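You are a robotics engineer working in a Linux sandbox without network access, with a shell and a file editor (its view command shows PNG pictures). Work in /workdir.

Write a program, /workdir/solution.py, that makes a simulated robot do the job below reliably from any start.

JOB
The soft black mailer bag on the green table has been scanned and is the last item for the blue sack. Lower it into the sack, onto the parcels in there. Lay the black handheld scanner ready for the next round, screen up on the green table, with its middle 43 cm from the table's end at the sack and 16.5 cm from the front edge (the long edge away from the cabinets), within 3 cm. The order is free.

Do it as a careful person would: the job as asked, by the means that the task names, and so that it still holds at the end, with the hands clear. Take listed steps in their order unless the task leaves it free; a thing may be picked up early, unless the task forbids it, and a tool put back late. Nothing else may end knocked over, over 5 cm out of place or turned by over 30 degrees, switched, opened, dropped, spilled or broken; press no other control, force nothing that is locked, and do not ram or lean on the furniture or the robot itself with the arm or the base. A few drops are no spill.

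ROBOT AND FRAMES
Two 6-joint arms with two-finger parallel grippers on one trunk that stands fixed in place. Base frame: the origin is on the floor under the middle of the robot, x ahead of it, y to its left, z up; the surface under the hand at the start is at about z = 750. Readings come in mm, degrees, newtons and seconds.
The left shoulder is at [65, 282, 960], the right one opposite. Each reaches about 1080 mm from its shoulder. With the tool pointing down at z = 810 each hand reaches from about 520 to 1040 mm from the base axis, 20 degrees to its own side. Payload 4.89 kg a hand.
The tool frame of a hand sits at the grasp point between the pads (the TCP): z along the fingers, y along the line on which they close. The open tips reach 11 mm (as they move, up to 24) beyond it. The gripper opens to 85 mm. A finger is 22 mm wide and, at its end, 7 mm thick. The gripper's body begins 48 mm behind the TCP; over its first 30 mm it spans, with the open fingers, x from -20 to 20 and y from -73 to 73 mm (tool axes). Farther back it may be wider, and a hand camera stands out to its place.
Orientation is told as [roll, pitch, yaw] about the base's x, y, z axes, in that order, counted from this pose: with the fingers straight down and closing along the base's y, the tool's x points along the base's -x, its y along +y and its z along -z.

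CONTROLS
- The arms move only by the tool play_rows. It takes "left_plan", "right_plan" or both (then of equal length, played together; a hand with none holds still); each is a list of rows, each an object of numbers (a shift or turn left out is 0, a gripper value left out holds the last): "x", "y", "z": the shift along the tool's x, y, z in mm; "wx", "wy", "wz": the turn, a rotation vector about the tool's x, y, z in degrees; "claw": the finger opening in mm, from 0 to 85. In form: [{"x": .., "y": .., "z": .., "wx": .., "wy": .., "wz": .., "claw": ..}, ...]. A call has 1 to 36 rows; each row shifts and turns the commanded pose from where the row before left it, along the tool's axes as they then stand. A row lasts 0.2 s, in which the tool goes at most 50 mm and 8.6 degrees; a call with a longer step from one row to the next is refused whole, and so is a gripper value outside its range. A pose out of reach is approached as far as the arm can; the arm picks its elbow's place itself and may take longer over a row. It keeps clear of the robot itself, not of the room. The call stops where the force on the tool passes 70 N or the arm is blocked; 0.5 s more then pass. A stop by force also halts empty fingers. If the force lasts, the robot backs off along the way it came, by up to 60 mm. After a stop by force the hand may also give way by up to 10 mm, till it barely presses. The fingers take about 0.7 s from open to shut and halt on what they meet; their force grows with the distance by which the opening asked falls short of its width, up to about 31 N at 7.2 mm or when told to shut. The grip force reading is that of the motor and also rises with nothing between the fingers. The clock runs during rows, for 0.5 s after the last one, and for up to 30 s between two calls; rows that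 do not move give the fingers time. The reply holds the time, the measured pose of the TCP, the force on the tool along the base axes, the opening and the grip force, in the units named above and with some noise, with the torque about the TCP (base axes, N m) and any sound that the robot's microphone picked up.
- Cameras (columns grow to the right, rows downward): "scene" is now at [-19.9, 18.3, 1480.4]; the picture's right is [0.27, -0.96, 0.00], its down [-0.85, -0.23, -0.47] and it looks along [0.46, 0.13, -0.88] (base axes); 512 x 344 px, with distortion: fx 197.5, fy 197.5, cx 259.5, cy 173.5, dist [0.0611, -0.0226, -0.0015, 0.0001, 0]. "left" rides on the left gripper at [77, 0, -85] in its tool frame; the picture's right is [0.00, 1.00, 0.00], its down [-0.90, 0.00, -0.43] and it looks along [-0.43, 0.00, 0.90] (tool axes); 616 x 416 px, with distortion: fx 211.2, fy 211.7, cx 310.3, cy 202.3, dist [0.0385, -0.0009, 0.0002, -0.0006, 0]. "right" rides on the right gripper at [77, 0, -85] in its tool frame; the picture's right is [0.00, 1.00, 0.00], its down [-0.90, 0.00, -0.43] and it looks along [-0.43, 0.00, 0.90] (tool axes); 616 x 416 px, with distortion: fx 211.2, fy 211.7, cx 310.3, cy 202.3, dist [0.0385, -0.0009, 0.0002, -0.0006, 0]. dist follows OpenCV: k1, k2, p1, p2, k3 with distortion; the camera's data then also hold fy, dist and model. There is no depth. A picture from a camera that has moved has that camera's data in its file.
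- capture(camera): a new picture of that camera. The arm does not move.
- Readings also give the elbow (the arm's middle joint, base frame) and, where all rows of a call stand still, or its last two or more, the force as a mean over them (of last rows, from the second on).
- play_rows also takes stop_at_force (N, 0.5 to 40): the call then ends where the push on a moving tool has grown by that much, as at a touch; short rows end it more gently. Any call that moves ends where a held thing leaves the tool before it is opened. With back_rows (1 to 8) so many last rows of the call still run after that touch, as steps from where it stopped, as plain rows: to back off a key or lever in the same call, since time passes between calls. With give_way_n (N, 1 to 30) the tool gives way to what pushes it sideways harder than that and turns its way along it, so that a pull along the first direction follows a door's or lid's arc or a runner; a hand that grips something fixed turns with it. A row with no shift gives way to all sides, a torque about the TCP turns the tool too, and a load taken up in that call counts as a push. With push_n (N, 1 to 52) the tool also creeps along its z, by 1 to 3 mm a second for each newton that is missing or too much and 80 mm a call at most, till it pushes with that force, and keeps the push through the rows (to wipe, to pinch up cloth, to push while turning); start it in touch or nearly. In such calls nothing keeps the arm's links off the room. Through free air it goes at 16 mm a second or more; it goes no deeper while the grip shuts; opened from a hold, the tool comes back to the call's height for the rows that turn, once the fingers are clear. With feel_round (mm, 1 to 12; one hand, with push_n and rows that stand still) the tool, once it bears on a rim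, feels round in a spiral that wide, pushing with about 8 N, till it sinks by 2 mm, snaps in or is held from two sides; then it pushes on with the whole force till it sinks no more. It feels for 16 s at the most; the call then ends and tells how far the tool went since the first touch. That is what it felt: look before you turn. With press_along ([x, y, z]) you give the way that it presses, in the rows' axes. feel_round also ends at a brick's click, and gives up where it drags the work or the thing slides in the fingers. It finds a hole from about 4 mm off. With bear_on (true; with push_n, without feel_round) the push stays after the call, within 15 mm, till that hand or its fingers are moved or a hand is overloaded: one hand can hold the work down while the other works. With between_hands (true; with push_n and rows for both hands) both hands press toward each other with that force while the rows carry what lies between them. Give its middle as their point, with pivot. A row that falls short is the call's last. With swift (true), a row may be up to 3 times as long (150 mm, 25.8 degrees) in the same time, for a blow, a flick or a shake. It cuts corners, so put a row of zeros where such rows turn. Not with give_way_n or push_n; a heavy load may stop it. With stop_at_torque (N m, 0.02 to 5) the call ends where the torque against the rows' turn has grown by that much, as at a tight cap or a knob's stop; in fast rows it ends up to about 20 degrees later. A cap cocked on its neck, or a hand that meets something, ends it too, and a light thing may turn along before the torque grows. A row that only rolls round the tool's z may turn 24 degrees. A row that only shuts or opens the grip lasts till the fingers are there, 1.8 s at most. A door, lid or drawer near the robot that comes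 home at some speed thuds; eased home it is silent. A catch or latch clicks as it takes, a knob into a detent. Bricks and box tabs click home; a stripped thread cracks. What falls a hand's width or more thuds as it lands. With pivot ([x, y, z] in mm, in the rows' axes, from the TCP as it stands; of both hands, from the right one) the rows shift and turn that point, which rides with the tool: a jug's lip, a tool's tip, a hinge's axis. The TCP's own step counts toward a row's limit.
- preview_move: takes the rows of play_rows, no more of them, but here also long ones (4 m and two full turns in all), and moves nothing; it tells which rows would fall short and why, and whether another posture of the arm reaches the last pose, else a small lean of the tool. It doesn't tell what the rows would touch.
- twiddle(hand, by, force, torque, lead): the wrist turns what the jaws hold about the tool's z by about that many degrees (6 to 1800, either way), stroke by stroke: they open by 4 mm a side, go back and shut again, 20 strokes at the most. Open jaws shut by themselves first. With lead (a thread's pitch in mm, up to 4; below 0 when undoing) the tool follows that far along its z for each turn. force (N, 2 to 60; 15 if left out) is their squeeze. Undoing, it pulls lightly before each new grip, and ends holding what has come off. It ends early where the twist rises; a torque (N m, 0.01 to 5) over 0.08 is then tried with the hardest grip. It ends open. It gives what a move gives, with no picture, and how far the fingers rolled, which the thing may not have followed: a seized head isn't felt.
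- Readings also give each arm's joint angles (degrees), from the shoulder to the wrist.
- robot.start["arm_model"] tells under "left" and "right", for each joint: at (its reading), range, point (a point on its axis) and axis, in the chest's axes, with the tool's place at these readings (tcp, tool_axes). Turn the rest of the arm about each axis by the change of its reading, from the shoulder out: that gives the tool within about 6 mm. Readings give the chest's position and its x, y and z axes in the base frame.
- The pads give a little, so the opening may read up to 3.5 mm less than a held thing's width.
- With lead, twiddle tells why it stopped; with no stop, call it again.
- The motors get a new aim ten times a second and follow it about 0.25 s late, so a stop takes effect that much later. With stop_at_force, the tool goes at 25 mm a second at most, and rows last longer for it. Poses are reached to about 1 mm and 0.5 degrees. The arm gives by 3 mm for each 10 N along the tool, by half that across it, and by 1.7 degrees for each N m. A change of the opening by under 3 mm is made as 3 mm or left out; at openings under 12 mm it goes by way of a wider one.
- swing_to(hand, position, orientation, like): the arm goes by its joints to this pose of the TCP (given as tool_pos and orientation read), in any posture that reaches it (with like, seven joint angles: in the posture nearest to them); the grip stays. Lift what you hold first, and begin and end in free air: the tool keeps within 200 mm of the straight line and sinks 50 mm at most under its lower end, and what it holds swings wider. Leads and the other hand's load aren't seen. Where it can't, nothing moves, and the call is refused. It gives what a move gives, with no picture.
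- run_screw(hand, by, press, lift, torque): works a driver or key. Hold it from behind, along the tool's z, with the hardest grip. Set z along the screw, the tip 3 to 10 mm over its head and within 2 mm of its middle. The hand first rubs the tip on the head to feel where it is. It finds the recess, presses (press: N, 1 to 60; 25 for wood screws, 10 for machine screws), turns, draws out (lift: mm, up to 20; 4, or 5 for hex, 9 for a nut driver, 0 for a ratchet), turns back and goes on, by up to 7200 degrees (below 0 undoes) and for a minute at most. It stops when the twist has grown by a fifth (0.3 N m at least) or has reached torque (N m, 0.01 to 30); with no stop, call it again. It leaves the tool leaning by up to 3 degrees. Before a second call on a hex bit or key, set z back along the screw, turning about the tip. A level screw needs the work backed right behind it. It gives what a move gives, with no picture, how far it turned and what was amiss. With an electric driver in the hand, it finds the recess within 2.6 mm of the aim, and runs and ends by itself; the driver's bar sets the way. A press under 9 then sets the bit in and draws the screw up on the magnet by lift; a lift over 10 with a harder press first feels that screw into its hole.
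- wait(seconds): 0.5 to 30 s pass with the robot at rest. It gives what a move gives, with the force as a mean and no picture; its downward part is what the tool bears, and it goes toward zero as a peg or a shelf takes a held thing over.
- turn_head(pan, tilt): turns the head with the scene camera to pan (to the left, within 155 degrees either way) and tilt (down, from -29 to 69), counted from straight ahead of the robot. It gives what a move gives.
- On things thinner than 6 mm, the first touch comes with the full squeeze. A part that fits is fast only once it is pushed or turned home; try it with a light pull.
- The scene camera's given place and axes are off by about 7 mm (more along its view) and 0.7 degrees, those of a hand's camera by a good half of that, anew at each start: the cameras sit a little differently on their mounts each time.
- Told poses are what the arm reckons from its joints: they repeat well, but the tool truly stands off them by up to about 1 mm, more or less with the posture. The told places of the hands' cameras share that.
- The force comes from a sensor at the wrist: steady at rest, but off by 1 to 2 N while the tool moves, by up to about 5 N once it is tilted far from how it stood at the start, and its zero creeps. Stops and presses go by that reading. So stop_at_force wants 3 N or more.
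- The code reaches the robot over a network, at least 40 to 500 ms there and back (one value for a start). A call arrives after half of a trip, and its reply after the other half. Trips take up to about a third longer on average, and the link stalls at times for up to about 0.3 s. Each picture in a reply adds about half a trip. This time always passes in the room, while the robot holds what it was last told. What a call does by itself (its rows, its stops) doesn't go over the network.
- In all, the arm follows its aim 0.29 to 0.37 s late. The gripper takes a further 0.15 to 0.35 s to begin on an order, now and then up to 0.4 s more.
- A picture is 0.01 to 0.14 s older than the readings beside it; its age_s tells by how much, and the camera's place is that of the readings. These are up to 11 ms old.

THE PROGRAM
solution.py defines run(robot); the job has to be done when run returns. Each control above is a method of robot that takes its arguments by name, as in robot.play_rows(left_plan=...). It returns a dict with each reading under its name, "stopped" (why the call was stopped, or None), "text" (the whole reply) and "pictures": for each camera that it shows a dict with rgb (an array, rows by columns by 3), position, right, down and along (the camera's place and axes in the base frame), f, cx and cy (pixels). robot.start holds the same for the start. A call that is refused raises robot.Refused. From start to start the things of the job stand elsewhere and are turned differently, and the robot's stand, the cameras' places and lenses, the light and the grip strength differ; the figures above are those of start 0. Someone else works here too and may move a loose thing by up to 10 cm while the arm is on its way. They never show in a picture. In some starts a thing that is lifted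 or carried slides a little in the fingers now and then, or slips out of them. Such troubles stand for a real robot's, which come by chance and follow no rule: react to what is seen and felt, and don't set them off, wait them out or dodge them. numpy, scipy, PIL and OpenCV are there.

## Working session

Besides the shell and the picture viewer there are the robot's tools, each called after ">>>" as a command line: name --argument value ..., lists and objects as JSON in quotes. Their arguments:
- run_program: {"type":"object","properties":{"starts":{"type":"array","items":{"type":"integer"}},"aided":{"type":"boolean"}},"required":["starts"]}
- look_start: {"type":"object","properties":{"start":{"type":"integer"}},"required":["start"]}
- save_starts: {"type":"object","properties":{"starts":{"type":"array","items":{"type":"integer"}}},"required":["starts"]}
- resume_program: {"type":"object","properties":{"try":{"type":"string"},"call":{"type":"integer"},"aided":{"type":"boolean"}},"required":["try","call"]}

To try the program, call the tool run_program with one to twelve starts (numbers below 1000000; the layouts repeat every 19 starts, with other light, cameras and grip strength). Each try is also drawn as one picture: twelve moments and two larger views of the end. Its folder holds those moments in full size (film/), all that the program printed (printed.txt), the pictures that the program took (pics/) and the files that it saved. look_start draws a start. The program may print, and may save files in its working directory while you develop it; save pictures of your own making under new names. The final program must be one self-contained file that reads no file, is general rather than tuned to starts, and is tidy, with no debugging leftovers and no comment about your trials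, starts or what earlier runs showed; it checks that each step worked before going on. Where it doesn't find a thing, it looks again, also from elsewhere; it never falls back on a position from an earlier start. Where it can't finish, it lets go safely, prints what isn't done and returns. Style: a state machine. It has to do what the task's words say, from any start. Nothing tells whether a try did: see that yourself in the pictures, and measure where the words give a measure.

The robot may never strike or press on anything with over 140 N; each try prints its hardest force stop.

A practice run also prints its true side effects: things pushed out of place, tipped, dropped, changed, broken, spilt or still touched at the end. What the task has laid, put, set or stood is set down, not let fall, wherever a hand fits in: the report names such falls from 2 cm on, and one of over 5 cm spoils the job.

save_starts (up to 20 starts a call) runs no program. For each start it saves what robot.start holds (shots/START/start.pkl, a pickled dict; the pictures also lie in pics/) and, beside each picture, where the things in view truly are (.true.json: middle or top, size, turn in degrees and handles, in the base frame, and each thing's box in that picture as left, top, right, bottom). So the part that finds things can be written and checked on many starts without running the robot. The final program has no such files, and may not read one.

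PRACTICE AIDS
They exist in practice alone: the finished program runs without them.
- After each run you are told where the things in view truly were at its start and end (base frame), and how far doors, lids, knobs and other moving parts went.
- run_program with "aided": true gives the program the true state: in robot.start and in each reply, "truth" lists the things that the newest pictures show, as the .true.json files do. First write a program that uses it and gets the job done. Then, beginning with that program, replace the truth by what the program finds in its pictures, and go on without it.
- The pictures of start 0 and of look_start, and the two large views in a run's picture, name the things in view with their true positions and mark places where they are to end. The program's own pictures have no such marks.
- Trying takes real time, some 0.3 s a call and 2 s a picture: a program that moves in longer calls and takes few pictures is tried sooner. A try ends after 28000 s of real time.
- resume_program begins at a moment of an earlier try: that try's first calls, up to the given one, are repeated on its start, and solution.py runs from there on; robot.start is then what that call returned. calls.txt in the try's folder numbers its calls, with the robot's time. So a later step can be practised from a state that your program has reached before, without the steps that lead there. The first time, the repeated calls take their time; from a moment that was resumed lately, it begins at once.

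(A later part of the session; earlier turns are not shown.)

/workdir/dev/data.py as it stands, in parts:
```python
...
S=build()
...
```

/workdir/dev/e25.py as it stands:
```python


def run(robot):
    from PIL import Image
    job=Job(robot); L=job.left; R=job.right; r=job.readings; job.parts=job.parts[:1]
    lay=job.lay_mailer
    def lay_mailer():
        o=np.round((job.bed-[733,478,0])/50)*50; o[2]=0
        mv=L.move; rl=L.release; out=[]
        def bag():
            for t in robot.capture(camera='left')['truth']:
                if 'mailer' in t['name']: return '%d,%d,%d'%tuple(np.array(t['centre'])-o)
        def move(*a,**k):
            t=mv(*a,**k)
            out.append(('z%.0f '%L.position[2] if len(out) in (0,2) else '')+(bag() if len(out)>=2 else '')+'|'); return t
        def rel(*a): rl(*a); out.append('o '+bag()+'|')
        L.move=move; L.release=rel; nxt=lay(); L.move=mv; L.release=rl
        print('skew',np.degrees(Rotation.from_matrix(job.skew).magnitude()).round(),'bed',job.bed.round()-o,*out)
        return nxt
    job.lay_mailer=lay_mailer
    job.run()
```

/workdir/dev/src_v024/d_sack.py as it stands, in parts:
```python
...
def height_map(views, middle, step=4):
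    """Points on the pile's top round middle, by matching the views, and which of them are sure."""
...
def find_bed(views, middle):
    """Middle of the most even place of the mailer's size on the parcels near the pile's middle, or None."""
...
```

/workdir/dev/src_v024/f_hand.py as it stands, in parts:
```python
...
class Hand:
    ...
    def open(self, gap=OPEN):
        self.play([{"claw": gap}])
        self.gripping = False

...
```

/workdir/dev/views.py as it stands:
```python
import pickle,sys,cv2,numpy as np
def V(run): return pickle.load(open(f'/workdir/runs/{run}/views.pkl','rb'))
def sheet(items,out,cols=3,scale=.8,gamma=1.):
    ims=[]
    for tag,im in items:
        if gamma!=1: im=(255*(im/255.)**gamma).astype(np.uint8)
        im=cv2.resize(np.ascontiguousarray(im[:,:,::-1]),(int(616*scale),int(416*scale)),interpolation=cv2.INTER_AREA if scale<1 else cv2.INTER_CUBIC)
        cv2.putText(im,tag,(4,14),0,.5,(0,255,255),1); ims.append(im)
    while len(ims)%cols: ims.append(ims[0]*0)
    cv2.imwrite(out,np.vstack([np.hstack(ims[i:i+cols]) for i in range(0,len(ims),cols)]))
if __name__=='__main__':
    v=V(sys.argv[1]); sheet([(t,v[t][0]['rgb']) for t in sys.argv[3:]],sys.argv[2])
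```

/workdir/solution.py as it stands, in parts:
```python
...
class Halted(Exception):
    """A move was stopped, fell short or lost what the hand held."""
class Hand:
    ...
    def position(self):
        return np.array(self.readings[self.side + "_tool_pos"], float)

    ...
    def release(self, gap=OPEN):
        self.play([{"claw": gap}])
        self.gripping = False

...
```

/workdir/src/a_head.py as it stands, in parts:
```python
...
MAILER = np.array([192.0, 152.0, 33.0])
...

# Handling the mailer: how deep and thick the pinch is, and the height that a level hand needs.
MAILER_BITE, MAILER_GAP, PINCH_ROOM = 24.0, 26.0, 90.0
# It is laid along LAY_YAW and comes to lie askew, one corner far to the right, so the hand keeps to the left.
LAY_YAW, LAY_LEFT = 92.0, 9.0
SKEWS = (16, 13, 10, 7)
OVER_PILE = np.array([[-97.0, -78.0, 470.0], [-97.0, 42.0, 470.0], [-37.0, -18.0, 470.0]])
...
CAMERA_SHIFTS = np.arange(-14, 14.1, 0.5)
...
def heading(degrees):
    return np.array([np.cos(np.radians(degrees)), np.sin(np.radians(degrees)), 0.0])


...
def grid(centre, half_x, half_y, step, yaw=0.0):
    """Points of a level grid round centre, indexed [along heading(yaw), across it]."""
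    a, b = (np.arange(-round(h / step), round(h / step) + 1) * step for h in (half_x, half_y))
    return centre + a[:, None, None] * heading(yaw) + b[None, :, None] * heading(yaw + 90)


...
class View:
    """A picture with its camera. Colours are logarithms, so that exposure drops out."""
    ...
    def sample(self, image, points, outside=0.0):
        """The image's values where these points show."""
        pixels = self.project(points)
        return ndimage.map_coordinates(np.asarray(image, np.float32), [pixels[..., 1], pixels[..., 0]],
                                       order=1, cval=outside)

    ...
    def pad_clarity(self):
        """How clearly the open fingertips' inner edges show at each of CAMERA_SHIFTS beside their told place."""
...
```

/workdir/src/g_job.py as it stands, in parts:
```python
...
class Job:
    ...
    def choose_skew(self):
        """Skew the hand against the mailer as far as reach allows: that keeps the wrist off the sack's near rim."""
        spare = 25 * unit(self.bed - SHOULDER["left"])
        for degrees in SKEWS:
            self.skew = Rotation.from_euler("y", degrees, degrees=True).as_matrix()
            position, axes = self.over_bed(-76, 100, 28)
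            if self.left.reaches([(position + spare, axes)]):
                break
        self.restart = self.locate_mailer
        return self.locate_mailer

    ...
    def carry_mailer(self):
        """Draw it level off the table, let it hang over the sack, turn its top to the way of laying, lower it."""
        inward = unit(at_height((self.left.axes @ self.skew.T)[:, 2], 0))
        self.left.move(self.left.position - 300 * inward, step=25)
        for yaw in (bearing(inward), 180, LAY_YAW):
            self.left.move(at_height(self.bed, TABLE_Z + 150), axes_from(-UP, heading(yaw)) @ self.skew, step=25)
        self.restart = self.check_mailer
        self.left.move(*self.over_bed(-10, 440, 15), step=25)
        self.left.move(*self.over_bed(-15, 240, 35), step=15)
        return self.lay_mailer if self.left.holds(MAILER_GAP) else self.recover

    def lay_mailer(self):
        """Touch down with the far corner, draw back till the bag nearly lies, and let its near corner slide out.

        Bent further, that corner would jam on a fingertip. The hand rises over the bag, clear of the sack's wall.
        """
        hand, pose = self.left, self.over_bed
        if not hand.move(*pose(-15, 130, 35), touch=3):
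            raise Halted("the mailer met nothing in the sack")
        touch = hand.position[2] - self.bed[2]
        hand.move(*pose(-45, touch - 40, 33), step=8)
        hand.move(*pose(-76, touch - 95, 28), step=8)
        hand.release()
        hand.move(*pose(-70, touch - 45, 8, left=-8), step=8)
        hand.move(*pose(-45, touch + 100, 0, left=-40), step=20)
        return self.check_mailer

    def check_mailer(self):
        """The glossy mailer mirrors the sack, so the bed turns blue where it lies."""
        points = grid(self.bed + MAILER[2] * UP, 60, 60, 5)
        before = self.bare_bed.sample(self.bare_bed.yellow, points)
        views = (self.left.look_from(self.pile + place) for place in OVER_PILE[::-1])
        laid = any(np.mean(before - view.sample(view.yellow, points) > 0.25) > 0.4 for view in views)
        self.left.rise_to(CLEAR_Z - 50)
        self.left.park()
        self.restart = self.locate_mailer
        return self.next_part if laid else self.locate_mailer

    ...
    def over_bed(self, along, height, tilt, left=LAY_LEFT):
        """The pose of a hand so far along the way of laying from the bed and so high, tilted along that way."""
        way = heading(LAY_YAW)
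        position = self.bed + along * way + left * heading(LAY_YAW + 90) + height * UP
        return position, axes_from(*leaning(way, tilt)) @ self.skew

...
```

>>> run_program --starts '[1,3,5,9,0,2,6,21,4,7,8,11]' --aided true

```text
start 1: the program ran to its end; ended at 97 s after 51 calls; force stops 0; side effects: none; picture: runs/053_start1/film.png
truly, at the start (base frame, mm): black mailer bag middle [519.0, -71.0, 874.0]; blue sack middle [815.0, 426.0, 321.0]; handheld scanner middle [845.0, -271.0, 760.0], turned -37.0 degrees; green table top [677.0, -549.0, 750.0], turned -94.0 degrees; held parcel middle [520.0, -80.0, 804.0], turned -90.0 degrees; front scan key middle [810.0, -319.0, 770.0], slid to -0.0 (shut 0.0, open 1.0); left scan key middle [822.0, -239.0, 760.0], slid to -0.0 (shut 0.0, open 1.0); tall parcel middle [891.0, -472.0, 843.0], turned -45.0 degrees; long parcel middle [711.0, -583.0, 787.0], turned -52.0 degrees
truly, at the end (base frame, mm): black mailer bag middle [714.0, 451.0, 254.0]; blue sack middle [814.0, 426.0, 321.0]; handheld scanner middle [845.0, -271.0, 760.0], turned -37.0 degrees; green table top [677.0, -549.0, 750.0], turned -94.0 degrees; small oblong parcel middle [871.0, 380.0, 256.0], turned 0.0 degrees; wide bagged parcel middle [749.0, 425.0, 209.0], turned -90.0 degrees; small upright parcel middle [932.0, 532.0, 253.0], turned -42.0 degrees; left cabinet left door middle [1084.0, 331.0, 383.0], turned to 4.6 degrees (shut 0.0, open 100.0); held parcel middle [520.0, -80.0, 804.0], turned -90.0 degrees; long bagged carton middle [725.0, 425.0, 76.0], turned -92.0 degrees; big bagged carton middle [900.0, 425.0, 95.0], turned -90.0 degrees; front scan key middle [810.0, -319.0, 770.0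], slid to -0.0 (shut 0.0, open 1.0)
truly, parts that move: front scan key slides from 0 (shut) to 1 (open) mm: -0 at the start, -0 to -0 on the way, -0 at the end; left scan key slides from 0 (shut) to 1 (open) mm: -0 at the start, -0 to -0 on the way, -0 at the end; left cabinet left door turns from 0 (shut) to 100 (open) degrees: 4.6 at the start, 4.6 to 4.6 on the way, 4.6 at the end
{'bite': 3.0} skew 16.0 z456 g20 | 723,480,274 | o:715,501,254 | 715,501,254 | 714,501,254 | 714,501,254
Done.

start 3: the program ran to its end; ended at 92 s after 51 calls; force stops 0; side effects: none; picture: runs/053_start3/film.png
truly, at the start (base frame, mm): black mailer bag middle [469.0, -71.0, 874.0]; blue sack middle [765.0, 426.0, 321.0]; handheld scanner middle [816.0, 38.0, 760.0], turned -37.0 degrees; green table top [627.0, -549.0, 750.0], turned -94.0 degrees; held parcel middle [470.0, -80.0, 804.0], turned -90.0 degrees; front scan key middle [781.0, -10.0, 770.0], slid to -0.0 (shut 0.0, open 1.0)
truly, at the end (base frame, mm): black mailer bag middle [629.0, 450.0, 243.0]; blue sack middle [764.0, 426.0, 321.0]; handheld scanner middle [816.0, 38.0, 760.0], turned -37.0 degrees; green table top [627.0, -549.0, 750.0], turned -94.0 degrees; small oblong parcel middle [821.0, 380.0, 256.0], turned 0.0 degrees; wide bagged parcel middle [698.0, 425.0, 209.0], turned -90.0 degrees; small upright parcel middle [882.0, 530.0, 253.0], turned -42.0 degrees; held parcel middle [470.0, -80.0, 804.0], turned -90.0 degrees; left cabinet left door middle [1034.0, 331.0, 383.0], turned to 4.6 degrees (shut 0.0, open 100.0); long bagged carton middle [675.0, 425.0, 76.0], turned -92.0 degrees; big bagged carton middle [850.0, 425.0, 95.0], turned -90.0 degrees
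truly, parts that move: front scan key slides from 0 (shut) to 1 (open) mm: -0 at the start, -0 to -0 on the way, -0 at the end; left scan key slides from 0 (shut) to 1 (open) mm: -0 at the start, -0 to -0 on the way, -0 at the end; left cabinet left door turns from 0 (shut) to 100 (open) degrees: 4.6 at the start, 4.6 to 4.6 on the way, 4.6 at the end
{'bite': 3.0} skew 16.0 z452 g20 | 691,483,267 | o:679,500,243 | 679,500,243 | 679,500,243 | 679,500,243
Done.

start 5: the program ran to its end; ended at 78 s after 51 calls; force stops 0; side effects: none; picture: runs/053_start5/film.png
truly, at the start (base frame, mm): black mailer bag middle [519.0, -71.0, 874.0]; blue sack middle [815.0, 426.0, 321.0]; handheld scanner middle [896.0, 51.0, 760.0], turned -37.0 degrees; green table top [677.0, -549.0, 750.0], turned -94.0 degrees; held parcel middle [520.0, -80.0, 804.0], turned -90.0 degrees; tall parcel middle [891.0, -472.0, 843.0], turned -45.0 degrees; long parcel middle [711.0, -583.0, 787.0], turned -52.0 degrees; left scan key middle [873.0, 83.0, 760.0], slid to -0.0 (shut 0.0, open 1.0)
truly, at the end (base frame, mm): black mailer bag middle [699.0, 443.0, 250.0]; blue sack middle [814.0, 426.0, 321.0]; handheld scanner middle [896.0, 51.0, 760.0], turned -37.0 degrees; green table top [677.0, -549.0, 750.0], turned -94.0 degrees; small oblong parcel middle [871.0, 380.0, 256.0], turned 0.0 degrees; wide bagged parcel middle [749.0, 425.0, 209.0], turned -90.0 degrees; small upright parcel middle [933.0, 531.0, 253.0], turned -42.0 degrees; held parcel middle [520.0, -80.0, 804.0], turned -90.0 degrees; left cabinet left door middle [1084.0, 331.0, 383.0], turned to 4.6 degrees (shut 0.0, open 100.0); long bagged carton middle [725.0, 425.0,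 76.0], turned -92.0 degrees; big bagged carton middle [900.0, 425.0, 95.0], turned -90.0 degrees
truly, parts that move: left scan key slides from 0 (shut) to 1 (open) mm: -0 at the start, -0 to -0 on the way, -0 at the end; front scan key slides from 0 (shut) to 1 (open) mm: -0 at the start, -0 to -0 on the way, -0 at the end; left cabinet left door turns from 0 (shut) to 100 (open) degrees: 4.6 at the start, 4.6 to 4.6 on the way, 4.6 at the end
{'bite': 3.0} skew 16.0 z448 g21 | 707,478,268 | o:699,493,250 | 699,493,250 | 699,493,250 | 699,493,250
Done.

start 9: the program ran to its end; ended at 73 s after 51 calls; force stops 0; side effects: none; picture: runs/053_start9/film.png
truly, at the start (base frame, mm): black mailer bag middle [519.0, -71.0, 874.0]; blue sack middle [814.0, 427.0, 321.0]; handheld scanner middle [814.0, -95.0, 760.0], turned -37.0 degrees; green table top [677.0, -549.0, 750.0], turned -94.0 degrees; held parcel middle [520.0, -80.0, 804.0], turned -90.0 degrees; front scan key middle [779.0, -142.0, 770.0], slid to -0.0 (shut 0.0, open 1.0); left scan key middle [791.0, -63.0, 760.0], slid to -0.0 (shut 0.0, open 1.0)
truly, at the end (base frame, mm): black mailer bag middle [710.0, 456.0, 253.0]; blue sack middle [814.0, 427.0, 321.0]; handheld scanner middle [814.0, -95.0, 760.0], turned -37.0 degrees; green table top [677.0, -549.0, 750.0], turned -94.0 degrees; small oblong parcel middle [871.0, 381.0, 256.0], turned 0.0 degrees; wide bagged parcel middle [748.0, 425.0, 209.0], turned -90.0 degrees; small upright parcel middle [932.0, 530.0, 253.0], turned -42.0 degrees; left cabinet left door middle [1084.0, 332.0, 383.0], turned to 4.6 degrees (shut 0.0, open 100.0); held parcel middle [520.0, -80.0, 804.0], turned -90.0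 degrees; long bagged carton middle [725.0, 425.0, 76.0], turned -92.0 degrees; big bagged carton middle [900.0, 425.0, 95.0], turned -90.0 degrees
truly, parts that move: front scan key slides from 0 (shut) to 1 (open) mm: -0 at the start, -0 to -0 on the way, -0 at the end; left scan key slides from 0 (shut) to 1 (open) mm: -0 at the start, -0 to -0 on the way, -0 at the end; left cabinet left door turns from 0 (shut) to 100 (open) degrees: 4.6 at the start, 4.6 to 4.6 on the way, 4.6 at the end
{'bite': 3.0} skew 16.0 z452 g21 | 718,486,273 | o:710,506,253 | 710,506,253 | 710,506,253 | 710,506,253
Done.

start 0: the program ran to its end; ended at 80 s after 51 calls; force stops 0; side effects: none; picture: runs/053_start0/film.png
truly, at the start (base frame, mm): black mailer bag middle [519.0, -21.0, 874.0]; blue sack middle [815.0, 476.0, 321.0]; handheld scanner middle [886.0, 7.0, 760.0], turned -37.0 degrees; green table top [677.0, -499.0, 750.0], turned -94.0 degrees; held parcel middle [520.0, -30.0, 804.0], turned -90.0 degrees; tall parcel middle [891.0, -422.0, 843.0], turned -45.0 degrees; long parcel middle [711.0, -533.0, 787.0], turned -52.0 degrees; front scan key middle [851.0, -41.0, 770.0], slid to -0.0 (shut 0.0, open 1.0); left scan key middle [863.0, 39.0, 760.0], slid to -0.0 (shut 0.0, open 1.0); orange-taped parcel middle [1001.0, -211.0, 765.0], turned -87.0 degrees
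truly, at the end (base frame, mm): black mailer bag middle [692.0, 445.0, 247.0]; blue sack middle [814.0, 476.0, 321.0]; handheld scanner middle [886.0, 7.0, 760.0], turned -37.0 degrees; green table top [677.0, -499.0, 750.0], turned -94.0 degrees; small oblong parcel middle [871.0, 430.0, 256.0], turned 0.0 degrees; wide bagged parcel middle [749.0, 475.0, 209.0], turned -90.0 degrees; small upright parcel middle [933.0, 581.0, 253.0], turned -42.0 degrees; held parcel middle [520.0, -30.0, 804.0], turned -90.0 degrees; left cabinet left door middle [1084.0, 381.0, 383.0], turned to 4.6 degrees (shut 0.0, open 100.0); long bagged carton middle [725.0, 475.0, 76.0], turned -92.0 degrees; big bagged carton middle [900.0, 475.0, 95.0], turned -90.0 degrees
truly, parts that move: front scan key slides from 0 (shut) to 1 (open) mm: -0 at the start, -0 to -0 on the way, -0 at the end; left scan key slides from 0 (shut) to 1 (open) mm: -0 at the start, -0 to -0 on the way, -0 at the end; left cabinet left door turns from 0 (shut) to 100 (open) degrees: 4.6 at the start, 4.6 to 4.6 on the way, 4.6 at the end
{'bite': 14.0} skew 16.0 z445 g24 | 701,468,268 | o:696,463,262 | 692,445,247 | 692,445,247 | 692,445,247
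Done.

start 2: the program ran to its end; ended at 76 s after 51 calls; force stops 0; side effects: none; picture: runs/053_start2/film.png
truly, at the start (base frame, mm): black mailer bag middle [469.0, -21.0, 874.0]; blue sack middle [765.0, 476.0, 321.0]; handheld scanner middle [699.0, -185.0, 760.0], turned -37.0 degrees; green table top [627.0, -499.0, 750.0], turned -94.0 degrees; front scan key middle [664.0, -233.0, 770.0], slid to -0.0 (shut 0.0, open 1.0); tall parcel middle [841.0, -422.0, 843.0], turned -45.0 degrees; left scan key middle [676.0, -153.0, 760.0], slid to -0.0 (shut 0.0, open 1.0); long parcel middle [661.0, -533.0, 787.0], turned -52.0 degrees; patterned parcel middle [926.0, -514.0, 856.0], turned -72.0 degrees; orange-taped parcel middle [951.0, -211.0, 765.0], turned -87.0 degrees; held parcel middle [470.0, -30.0, 804.0], turned -90.0 degrees; grey parcel middle [813.0, -666.0, 859.0], turned -60.0 degrees; big parcel middle [658.0, -738.0, 988.0], turned -66.0 degrees
truly, at the end (base frame, mm): black mailer bag middle [649.0, 478.0, 250.0]; blue sack middle [764.0, 476.0, 321.0]; handheld scanner middle [699.0, -185.0, 760.0], turned -37.0 degrees; green table top [627.0, -499.0, 750.0], turned -94.0 degrees; small oblong parcel middle [821.0, 430.0, 256.0], turned 0.0 degrees; wide bagged parcel middle [699.0, 475.0, 209.0], turned -90.0 degrees; small upright parcel middle [882.0, 580.0, 253.0], turned -42.0 degrees; left cabinet left door middle [1034.0, 381.0, 383.0], turned to 4.6 degrees (shut 0.0, open 100.0); held parcel middle [470.0, -30.0, 804.0], turned -90.0 degrees; front scan key middle [664.0, -233.0, 770.0], slid to -0.0 (shut 0.0, open 1.0); long bagged carton middle [675.0, 475.0, 75.0], turned -92.0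 degrees; big bagged carton middle [850.0, 475.0, 95.0], turned -90.0 degrees
truly, parts that move: front scan key slides from 0 (shut) to 1 (open) mm: -0 at the start, -0 to -0 on the way, -0 at the end; left scan key slides from 0 (shut) to 1 (open) mm: -0 at the start, -0 to -0 on the way, -0 at the end; left cabinet left door turns from 0 (shut) to 100 (open) degrees: 4.6 at the start, 4.6 to 4.6 on the way, 4.6 at the end
{'bite': 14.0} skew 16.0 z451 g23 | 701,479,270 | o:699,478,250 | 699,478,250 | 699,478,250 | 699,478,250
Done.

start 6: the program ran to its end; ended at 79 s after 51 calls; force stops 0; side effects: none; picture: runs/053_start6/film.png
truly, at the start (base frame, mm): black mailer bag middle [519.0, -21.0, 874.0]; blue sack middle [815.0, 476.0, 321.0]; handheld scanner middle [767.0, -150.0, 760.0], turned -37.0 degrees; green table top [677.0, -499.0, 750.0], turned -94.0 degrees; front scan key middle [732.0, -198.0, 770.0], slid to -0.0 (shut 0.0, open 1.0); left scan key middle [744.0, -118.0, 760.0], slid to -0.0 (shut 0.0, open 1.0); held parcel middle [520.0, -30.0, 804.0], turned -90.0 degrees; tall parcel middle [891.0, -422.0, 843.0], turned -45.0 degrees; long parcel middle [711.0, -533.0, 787.0], turned -52.0 degrees; orange-taped parcel middle [1001.0, -211.0, 765.0], turned -87.0 degrees; patterned parcel middle [976.0, -514.0, 856.0], turned -72.0 degrees
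truly, at the end (base frame, mm): black mailer bag middle [704.0, 480.0, 251.0]; blue sack middle [815.0, 476.0, 321.0]; handheld scanner middle [767.0, -150.0, 760.0], turned -37.0 degrees; green table top [677.0, -499.0, 750.0], turned -94.0 degrees; small oblong parcel middle [871.0, 430.0, 256.0], turned 0.0 degrees; wide bagged parcel middle [749.0, 475.0, 209.0], turned -90.0 degrees; small upright parcel middle [932.0, 580.0, 253.0], turned -42.0 degrees; left cabinet left door middle [1084.0, 381.0, 383.0], turned to 4.6 degrees (shut 0.0, open 100.0); held parcel middle [520.0, -30.0, 804.0], turned -90.0 degrees; front scan key middle [732.0, -198.0, 770.0], slid to -0.0 (shut 0.0, open 1.0); long bagged carton middle [725.0, 475.0, 76.0], turned -92.0 degrees; big bagged carton middle [900.0, 475.0, 95.0], turned -90.0 degrees
truly, parts that move: front scan key slides from 0 (shut) to 1 (open) mm: -0 at the start, -0 to -0 on the way, -0 at the end; left scan key slides from 0 (shut) to 1 (open) mm: -0 at the start, -0 to -0 on the way, -0 at the end; left cabinet left door turns from 0 (shut) to 100 (open) degrees: 4.6 at the start, 4.6 to 4.6 on the way, 4.6 at the end
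{'bite': 14.0} skew 16.0 z459 g23 | 710,472,275 | o:704,480,251 | 704,480,251 | 704,480,251 | 704,480,251
Done.

start 21: the program ran to its end; ended at 93 s after 51 calls; force stops 0; side effects: none; picture: runs/053_start21/film.png
truly, at the start (base frame, mm): black mailer bag middle [469.0, -21.0, 874.0]; blue sack middle [765.0, 476.0, 321.0]; handheld scanner middle [699.0, -185.0, 760.0], turned -37.0 degrees; green table top [627.0, -499.0, 750.0], turned -94.0 degrees; front scan key middle [664.0, -233.0, 770.0], slid to -0.0 (shut 0.0, open 1.0); left scan key middle [676.0, -153.0, 760.0], slid to -0.0 (shut 0.0, open 1.0); tall parcel middle [841.0, -422.0, 843.0], turned -45.0 degrees; long parcel middle [661.0, -533.0, 787.0], turned -52.0 degrees; held parcel middle [470.0, -30.0, 804.0], turned -90.0 degrees; orange-taped parcel middle [951.0, -211.0, 765.0], turned -87.0 degrees; patterned parcel middle [926.0, -514.0, 856.0], turned -72.0 degrees
truly, at the end (base frame, mm): black mailer bag middle [647.0, 439.0, 249.0]; blue sack middle [764.0, 476.0, 321.0]; handheld scanner middle [699.0, -185.0, 760.0], turned -37.0 degrees; green table top [627.0, -499.0, 750.0], turned -94.0 degrees; small oblong parcel middle [821.0, 430.0, 256.0], turned 0.0 degrees; wide bagged parcel middle [698.0, 475.0, 209.0], turned -90.0 degrees; small upright parcel middle [883.0, 579.0, 253.0], turned -42.0 degrees; left cabinet left door middle [1034.0, 381.0, 383.0], turned to 4.6 degrees (shut 0.0, open 100.0); held parcel middle [470.0, -30.0, 804.0], turned -90.0 degrees; front scan key middle [664.0, -233.0, 770.0], slid to -0.0 (shut 0.0, open 1.0); long bagged carton middle [675.0, 475.0, 76.0], turned -92.0 degrees; big bagged carton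 middle [850.0, 475.0, 95.0], turned -90.0 degrees
truly, parts that move: front scan key slides from 0 (shut) to 1 (open) mm: -0 at the start, -0 to -0 on the way, -0 at the end; left scan key slides from 0 (shut) to 1 (open) mm: -0 at the start, -0 to -0 on the way, -0 at the end; left cabinet left door turns from 0 (shut) to 100 (open) degrees: 4.6 at the start, 4.6 to 4.6 on the way, 4.6 at the end
{'bite': 14.0} skew 16.0 z433 g23 | 709,471,265 | o:704,469,259 | 695,442,270 | 697,439,249 | 697,439,249
Done.

start 4: the program ran to its end; ended at 96 s after 51 calls; force stops 0; side effects: none; picture: runs/053_start4/film.png
truly, at the start (base frame, mm): black mailer bag middle [519.0, 29.0, 874.0]; blue sack middle [815.0, 526.0, 321.0]; handheld scanner middle [987.0, 101.0, 760.0], turned -37.0 degrees; green table top [677.0, -449.0, 750.0], turned -94.0 degrees; held parcel middle [520.0, 20.0, 804.0], turned -90.0 degrees
truly, at the end (base frame, mm): black mailer bag middle [711.0, 545.0, 253.0]; blue sack middle [814.0, 526.0, 321.0]; handheld scanner middle [987.0, 101.0, 760.0], turned -37.0 degrees; green table top [677.0, -449.0, 750.0], turned -94.0 degrees; small oblong parcel middle [871.0, 480.0, 256.0], turned 0.0 degrees; wide bagged parcel middle [749.0, 525.0, 209.0], turned -90.0 degrees; small upright parcel middle [932.0, 631.0, 253.0], turned -42.0 degrees; left cabinet left door middle [1084.0, 431.0, 383.0], turned to 4.6 degrees (shut 0.0, open 100.0); held parcel middle [520.0, 20.0, 804.0], turned -90.0 degrees; long bagged carton middle [725.0, 525.0, 76.0], turned -92.0 degrees; big bagged carton middle [900.0, 525.0, 95.0], turned -90.0 degrees
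truly, parts that move: left cabinet left door turns from 0 (shut) to 100 (open) degrees: 4.6 at the start, 4.6 to 4.6 on the way, 4.6 at the end; left scan key slides from 0 (shut) to 1 (open) mm: -0 at the start, -0 to -0 on the way, -0 at the end; front scan key slides from 0 (shut) to 1 (open) mm: -0 at the start, -0 to -0 on the way, -0 at the end
{'bite': 9.0} skew 16.0 z455 g21 | 720,477,274 | o:711,495,253 | 711,495,253 | 711,495,253 | 711,495,253
Done.

start 7: the program ran to its end; ended at 86 s after 51 calls; force stops 0; side effects: none; picture: runs/053_start7/film.png
truly, at the start (base frame, mm): black mailer bag middle [469.0, 29.0, 874.0]; blue sack middle [765.0, 526.0, 321.0]; handheld scanner middle [714.0, 127.0, 760.0], turned -37.0 degrees; green table top [627.0, -449.0, 750.0], turned -94.0 degrees; held parcel middle [470.0, 20.0, 804.0], turned -90.0 degrees; front scan key middle [679.0, 79.0, 770.0], slid to -0.0 (shut 0.0, open 1.0); left scan key middle [691.0, 159.0, 760.0], slid to -0.0 (shut 0.0, open 1.0)
truly, at the end (base frame, mm): black mailer bag middle [666.0, 549.0, 255.0]; blue sack middle [764.0, 526.0, 321.0]; handheld scanner middle [714.0, 127.0, 760.0], turned -37.0 degrees; green table top [627.0, -449.0, 750.0], turned -94.0 degrees; small oblong parcel middle [821.0, 480.0, 256.0], turned 0.0 degrees; wide bagged parcel middle [699.0, 525.0, 209.0], turned -90.0 degrees; small upright parcel middle [882.0, 631.0, 253.0], turned -42.0 degrees; left cabinet left door middle [1034.0, 431.0, 383.0], turned to 4.6 degrees (shut 0.0, open 100.0); held parcel middle [470.0, 20.0, 804.0], turned -90.0 degrees; long bagged carton middle [675.0, 525.0, 76.0], turned -92.0 degrees; big bagged carton middle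 [850.0, 525.0, 95.0], turned -90.0 degrees
truly, parts that move: front scan key slides from 0 (shut) to 1 (open) mm: -0 at the start, -0 to -0 on the way, -0 at the end; left scan key slides from 0 (shut) to 1 (open) mm: -0 at the start, -0 to -0 on the way, -0 at the end; left cabinet left door turns from 0 (shut) to 100 (open) degrees: 4.6 at the start, 4.6 to 4.6 on the way, 4.6 at the end
{'bite': 9.0} skew 16.0 z457 g21 | 726,480,275 | o:716,499,255 | 716,499,255 | 716,499,255 | 716,499,255
Done.

start 8: the program ran to its end; ended at 82 s after 51 calls; force stops 0; side effects: none; picture: runs/053_start8/film.png
truly, at the start (base frame, mm): black mailer bag middle [519.0, 29.0, 874.0]; blue sack middle [815.0, 526.0, 321.0]; handheld scanner middle [752.0, -56.0, 760.0], turned -37.0 degrees; green table top [677.0, -449.0, 750.0], turned -94.0 degrees; front scan key middle [717.0, -104.0, 770.0], slid to -0.0 (shut 0.0, open 1.0); held parcel middle [520.0, 20.0, 804.0], turned -90.0 degrees; left scan key middle [729.0, -24.0, 760.0], slid to -0.0 (shut 0.0, open 1.0); tall parcel middle [891.0, -372.0, 843.0], turned -45.0 degrees; long parcel middle [711.0, -483.0, 787.0], turned -52.0 degrees
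truly, at the end (base frame, mm): black mailer bag middle [708.0, 553.0, 253.0]; blue sack middle [814.0, 526.0, 321.0]; handheld scanner middle [752.0, -56.0, 760.0], turned -37.0 degrees; green table top [677.0, -449.0, 750.0], turned -94.0 degrees; small oblong parcel middle [871.0, 480.0, 256.0], turned 0.0 degrees; wide bagged parcel middle [748.0, 525.0, 209.0], turned -90.0 degrees; small upright parcel middle [933.0, 630.0, 253.0], turned -42.0 degrees; left cabinet left door middle [1084.0, 431.0, 383.0], turned to 4.6 degrees (shut 0.0, open 100.0); held parcel middle [520.0, 20.0, 804.0], turned -90.0 degrees; front scan key middle [717.0, -104.0, 770.0], slid to -0.0 (shut 0.0, open 1.0); long bagged carton middle [725.0, 525.0, 76.0], turned -92.0 degrees; big bagged carton middle [900.0, 525.0, 95.0], turned -90.0 degrees
truly, parts that move: front scan key slides from 0 (shut) to 1 (open) mm: -0 at the start, -0 to -0 on the way, -0 at the end; left scan key slides from 0 (shut) to 1 (open) mm: -0 at the start, -0 to -0 on the way, -0 at the end; left cabinet left door turns from 0 (shut) to 100 (open) degrees: 4.6 at the start, 4.6 to 4.6 on the way, 4.6 at the end
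{'bite': 9.0} skew 16.0 z450 g23 | 714,489,271 | o:708,503,253 | 708,503,253 | 708,503,253 | 708,503,253
Done.

start 11: the program ran to its end; ended at 81 s after 51 calls; force stops 0; side effects: none; picture: runs/053_start11/film.png
truly, at the start (base frame, mm): black mailer bag middle [519.0, 29.0, 874.0]; blue sack middle [814.0, 527.0, 321.0]; handheld scanner middle [728.0, 93.0, 760.0], turned -37.0 degrees; green table top [677.0, -449.0, 750.0], turned -94.0 degrees; held parcel middle [520.0, 20.0, 804.0], turned -90.0 degrees; front scan key middle [693.0, 46.0, 770.0], slid to -0.0 (shut 0.0, open 1.0); left scan key middle [705.0, 125.0, 760.0], slid to -0.0 (shut 0.0, open 1.0)
truly, at the end (base frame, mm): black mailer bag middle [713.0, 551.0, 254.0]; blue sack middle [814.0, 527.0, 321.0]; handheld scanner middle [728.0, 93.0, 760.0], turned -37.0 degrees; green table top [677.0, -449.0, 750.0], turned -94.0 degrees; small oblong parcel middle [871.0, 481.0, 256.0], turned 0.0 degrees; wide bagged parcel middle [748.0, 525.0, 209.0], turned -90.0 degrees; small upright parcel middle [932.0, 631.0, 253.0], turned -42.0 degrees; left cabinet left door middle [1084.0, 432.0, 383.0], turned to 4.6 degrees (shut 0.0, open 100.0); held parcel middle [520.0, 20.0, 804.0], turned -90.0 degrees; long bagged carton middle [725.0, 525.0, 76.0], turned -92.0 degrees; big bagged carton middle [900.0, 525.0, 95.0], turned -90.0 degrees
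truly, parts that move: front scan key slides from 0 (shut) to 1 (open) mm: -0 at the start, -0 to -0 on the way, -0 at the end; left scan key slides from 0 (shut) to 1 (open) mm: -0 at the start, -0 to -0 on the way, -0 at the end; left cabinet left door turns from 0 (shut) to 100 (open) degrees: 4.6 at the start, 4.6 to 4.6 on the way, 4.6 at the end
{'bite': 9.0} skew 16.0 z445 g23 | 719,488,271 | o:713,501,254 | 713,501,254 | 713,501,254 | 713,501,254
Done.
```

```bash
cd /workdir && cat > dev/t_bed.py <<'EOF'
import sys,json,re,os; sys.path.insert(0,'/workdir/dev')
from data import *
from PIL import Image
from multiprocessing import Pool
CAMAX=np.array([[0,1,0],[-0.90,0,-0.43],[-0.43,0,0.90]]); CAMAX=CAMAX/np.linalg.norm(CAMAX,axis=1,keepdims=True)
OY={0:(0,0),1:(0,-50),2:(-50,0),3:(-50,-50),4:(0,50),5:(0,-50),6:(0,0),7:(-50,50),8:(0,50),9:(0,-50),10:(50,-50),11:(0,50),12:(50,-50),13:(0,-50),14:(50,50),15:(0,50),16:(0,50),17:(-50,-50),18:(-50,-50)}
def load(f):
    p=json.load(open(f[:-3]+'json')); p['rgb']=np.array(Image.open(f).convert('RGB'))
    C=np.array([p['right'],p['down'],p['along']])
    # true camera axes in tool: from the first picture's known pitch
    return p,C
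def views_of(d):
    fs=sorted(glob.glob(d+'/pics/*_left.png'))[:6]
    p0,C0=load(fs[0]); K=C0@S.TOOL_DOWN
    out=[]; cl=0
    for f in fs[1:]:
        p,C=load(f); A=C.T@K; u,_,vt=np.linalg.svd(A); A=u@vt
        v=S.View(p,(np.array(p['position'])-A@S.CAMERA_IN_TOOL,A)); cl=cl+v.pad_clarity()
        v.origin-=S.CAMERA_SHIFTS[cl.argmax()]*A[:,1]; out.append(v)
    return out
def one(d):
    o=np.array([*OY[int(d.split('start')[-1])%19],0.])
    vs=views_of(d)
    pile=vs[2].origin-S.OVER_PILE[0]; pile[2]=S.PILE_Z
    if abs(vs[2].origin[2]-700)>5 or abs(vs[4].origin[2]-700)>5: return None
    pts,sure=S.height_map(vs[2:5],pile)
    yellow=np.mean([v.sample(v.yellow,pts) for v in vs[2:5]],axis=0)
    return d,o,pile,pts,sure,yellow,S.find_bed(vs[2:5],pile)
if __name__=='__main__':
    ds=[d for p in ('026','032','033','048','049','050','052','053') for d in sorted(glob.glob('/workdir/runs/%s_*'%p))]
    with Pool(os.cpu_count()) as P: R=[r for r in P.map(one,ds) if r]
    pickle.dump(R,open('/workdir/dev/beds.pkl','wb'))
    B=np.array([r[6]-r[1] for r in R]); Pl=np.array([r[2]-r[1] for r in R])
    print(len(ds),len(R),'bed',B.mean(0).round(1),B.std(0).round(1),B.min(0).round(),B.max(0).round(),'pile',Pl.mean(0).round(),Pl.std(0).round(1))
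EOF
nproc; time OMP_NUM_THREADS=1 python3 dev/t_bed.py
```

```text
2
94 93 bed [735.  479.9 240.9] [6.  5.3 4.8] [718. 464. 230.] [751. 494. 253.] pile [829. 496. 230.] [5.4 5.4 0. ]
real	1m27.989s
user	2m50.672s
sys	0m0.635s
```

```bash
cd /workdir && cat > dev/t_bed2.py <<'EOF'
import sys; sys.path.insert(0,'/workdir/dev')
from data import *
from multiprocessing import Pool
R=pickle.load(open('/workdir/dev/beds.pkl','rb'))
def scores(r):
    d,o,middle,points,sure,yellow,_=r
    sure=sure&(yellow>-0.45)
    frame=np.column_stack([S.heading(92),S.heading(182)]); out=[]
    for centre in S.grid(middle,120,120,6).reshape(-1,3):
        if centre[0]>middle[0]-30 or abs(centre[1]-middle[1])>80: continue
        offset=(points-centre)@frame
        bed=(np.abs(offset)<0.53*S.MAILER[:2]).all(axis=-1)
        if sure[bed].mean()<0.4: continue
        z=points[bed&sure][:,2]; terms=np.column_stack([np.ones(len(z)),offset[bed&sure]]); plane=np.array([np.median(z),0,0])
        for tol in (35,20,12):
            w=1/(1+((z-terms@plane)/tol)**4); plane=np.linalg.lstsq(terms*w[:,None],z*w,rcond=None)[0]
        above=z-terms@plane
        ev=(np.exp(-(above/15)**2).sum()-np.sum(above>25))/max(bed.sum(),1900)
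        out.append([*(centre-o)[:2],plane[0],ev,np.linalg.norm((centre-middle)[:2]),np.linalg.norm(plane[1:])])
    return np.array(out)
if __name__=='__main__':
    with Pool(2) as P: SC=P.map(scores,R)
    pickle.dump(SC,open('/workdir/dev/beds2.pkl','wb'))
    Pl=np.array([r[2]-r[1] for r in R])
    for temp in (0.001,0.02,0.05,0.1):
        B=[]
        for s in SC:
            sc=s[:,3]-(s[:,4]/400)**2; w=np.exp((sc-sc.max())/temp); B.append(w@s[:,:3]/w.sum())
        B=np.array(B); print(temp,B.mean(0).round(1),B.std(0).round(1),B.min(0).round(),B.max(0).round(),np.corrcoef(B[:,0],Pl[:,0])[0,1].round(2),np.corrcoef(B[:,0],B[:,2])[0,1].round(2))
EOF
time OMP_NUM_THREADS=1 python3 dev/t_bed2.py
```

```text
0.001 [735.  480.  240.9] [5.9 4.9 4.8] [718. 464. 230.] [748. 493. 253.] 0.75 -0.08
0.02 [735.7 478.8 241.1] [5.  3.8 4.8] [722. 468. 229.] [745. 494. 253.] 0.82 -0.17
0.05 [736.9 479.1 241.2] [5.  3.7 4.8] [724. 471. 229.] [746. 496. 253.] 0.86 -0.17
0.1 [740.7 482.4 241.8] [5.2 3.9 4.8] [727. 475. 230.] [749. 502. 254.] 0.92 -0.13
real	0m17.185s
user	0m32.744s
sys	0m0.108s
```

```bash
cd /workdir && python3 - <<'EOF'
p='src/g_job.py'; s=open(p).read()
a=s.index('    def lay_mailer(self):'); b=s.index('    def check_mailer(self):')
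s=s[:a]+'''    def lay_mailer(self):
        """Touch down with the far corner, draw back till the bag nearly lies, and let the near corner slide out.

        The hand then rises over the bag, away from the sack's wall.
        """
        hand, pose = self.left, self.over_bed
        if not hand.move(*pose(-20, 140, 35), touch=3):
            raise Halted("the mailer met nothing in the sack")
        touch = hand.position[2] - self.bed[2]
        hand.move(*pose(-50, touch - 40, 33), step=8)
        hand.move(*pose(-86, touch - 108, 26), step=8)
        hand.release()
        hand.move(*pose(-75, touch - 55, 8, left=-10), step=8)
        hand.move(*pose(-45, touch + 90, 0, left=-40), step=20)
        return self.check_mailer

'''+s[b:]
s=s.replace("self.over_bed(-76, 100, 28)","self.over_bed(-86, 85, 26)")
s=s.replace("self.over_bed(-10, 440, 15)","self.over_bed(-10, 455, 15)").replace("self.over_bed(-15, 240, 35)","self.over_bed(-20, 255, 35)")
open(p,'w').write(s)
p='src/a_head.py'; s=open(p).read()
s=s.replace('LAY_YAW, LAY_LEFT = 92.0, 9.0','LAY_YAW, LAY_LEFT = 92.0, 6.0')
s=s.replace('''# Handling the mailer: how deep and thick the pinch is, and the height that a level hand needs.
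MAILER_BITE, MAILER_GAP, PINCH_ROOM = 24.0, 26.0, 90.0''','''# Handling the mailer: how deep and thick the pinch is, and the height that a level hand needs.
# The pinch is shallow, so that the bent corner slides out freely when the fingers open.
MAILER_BITE, MAILER_GAP, PINCH_ROOM = 9.0, 26.0, 90.0''')
open(p,'w').write(s)
EOF
grep -n "MAILER_GAP" src/*.py; cat src/*.py dev/e25.py > solution.py; sed -i "s/('z%.0f '%L.position\[2\] if/('z%.0f g%.0f '%(L.position[2],L.gap) if/" dev/e25.py; cat src/*.py dev/e25.py > solution.py
```

```text
src/a_head.py:29:MAILER_BITE, MAILER_GAP, PINCH_ROOM = 9.0, 26.0, 90.0
src/g_job.py:113:        if self.left.holds(MAILER_GAP):
src/g_job.py:115:        return self.carry_mailer if self.left.holds(MAILER_GAP) else self.recover
src/g_job.py:126:        return self.lay_mailer if self.left.holds(MAILER_GAP) else self.recover
src/g_job.py:246:        for hand, thickness in ((self.left, MAILER_GAP), (self.right, SCANNER_GAP)):
```

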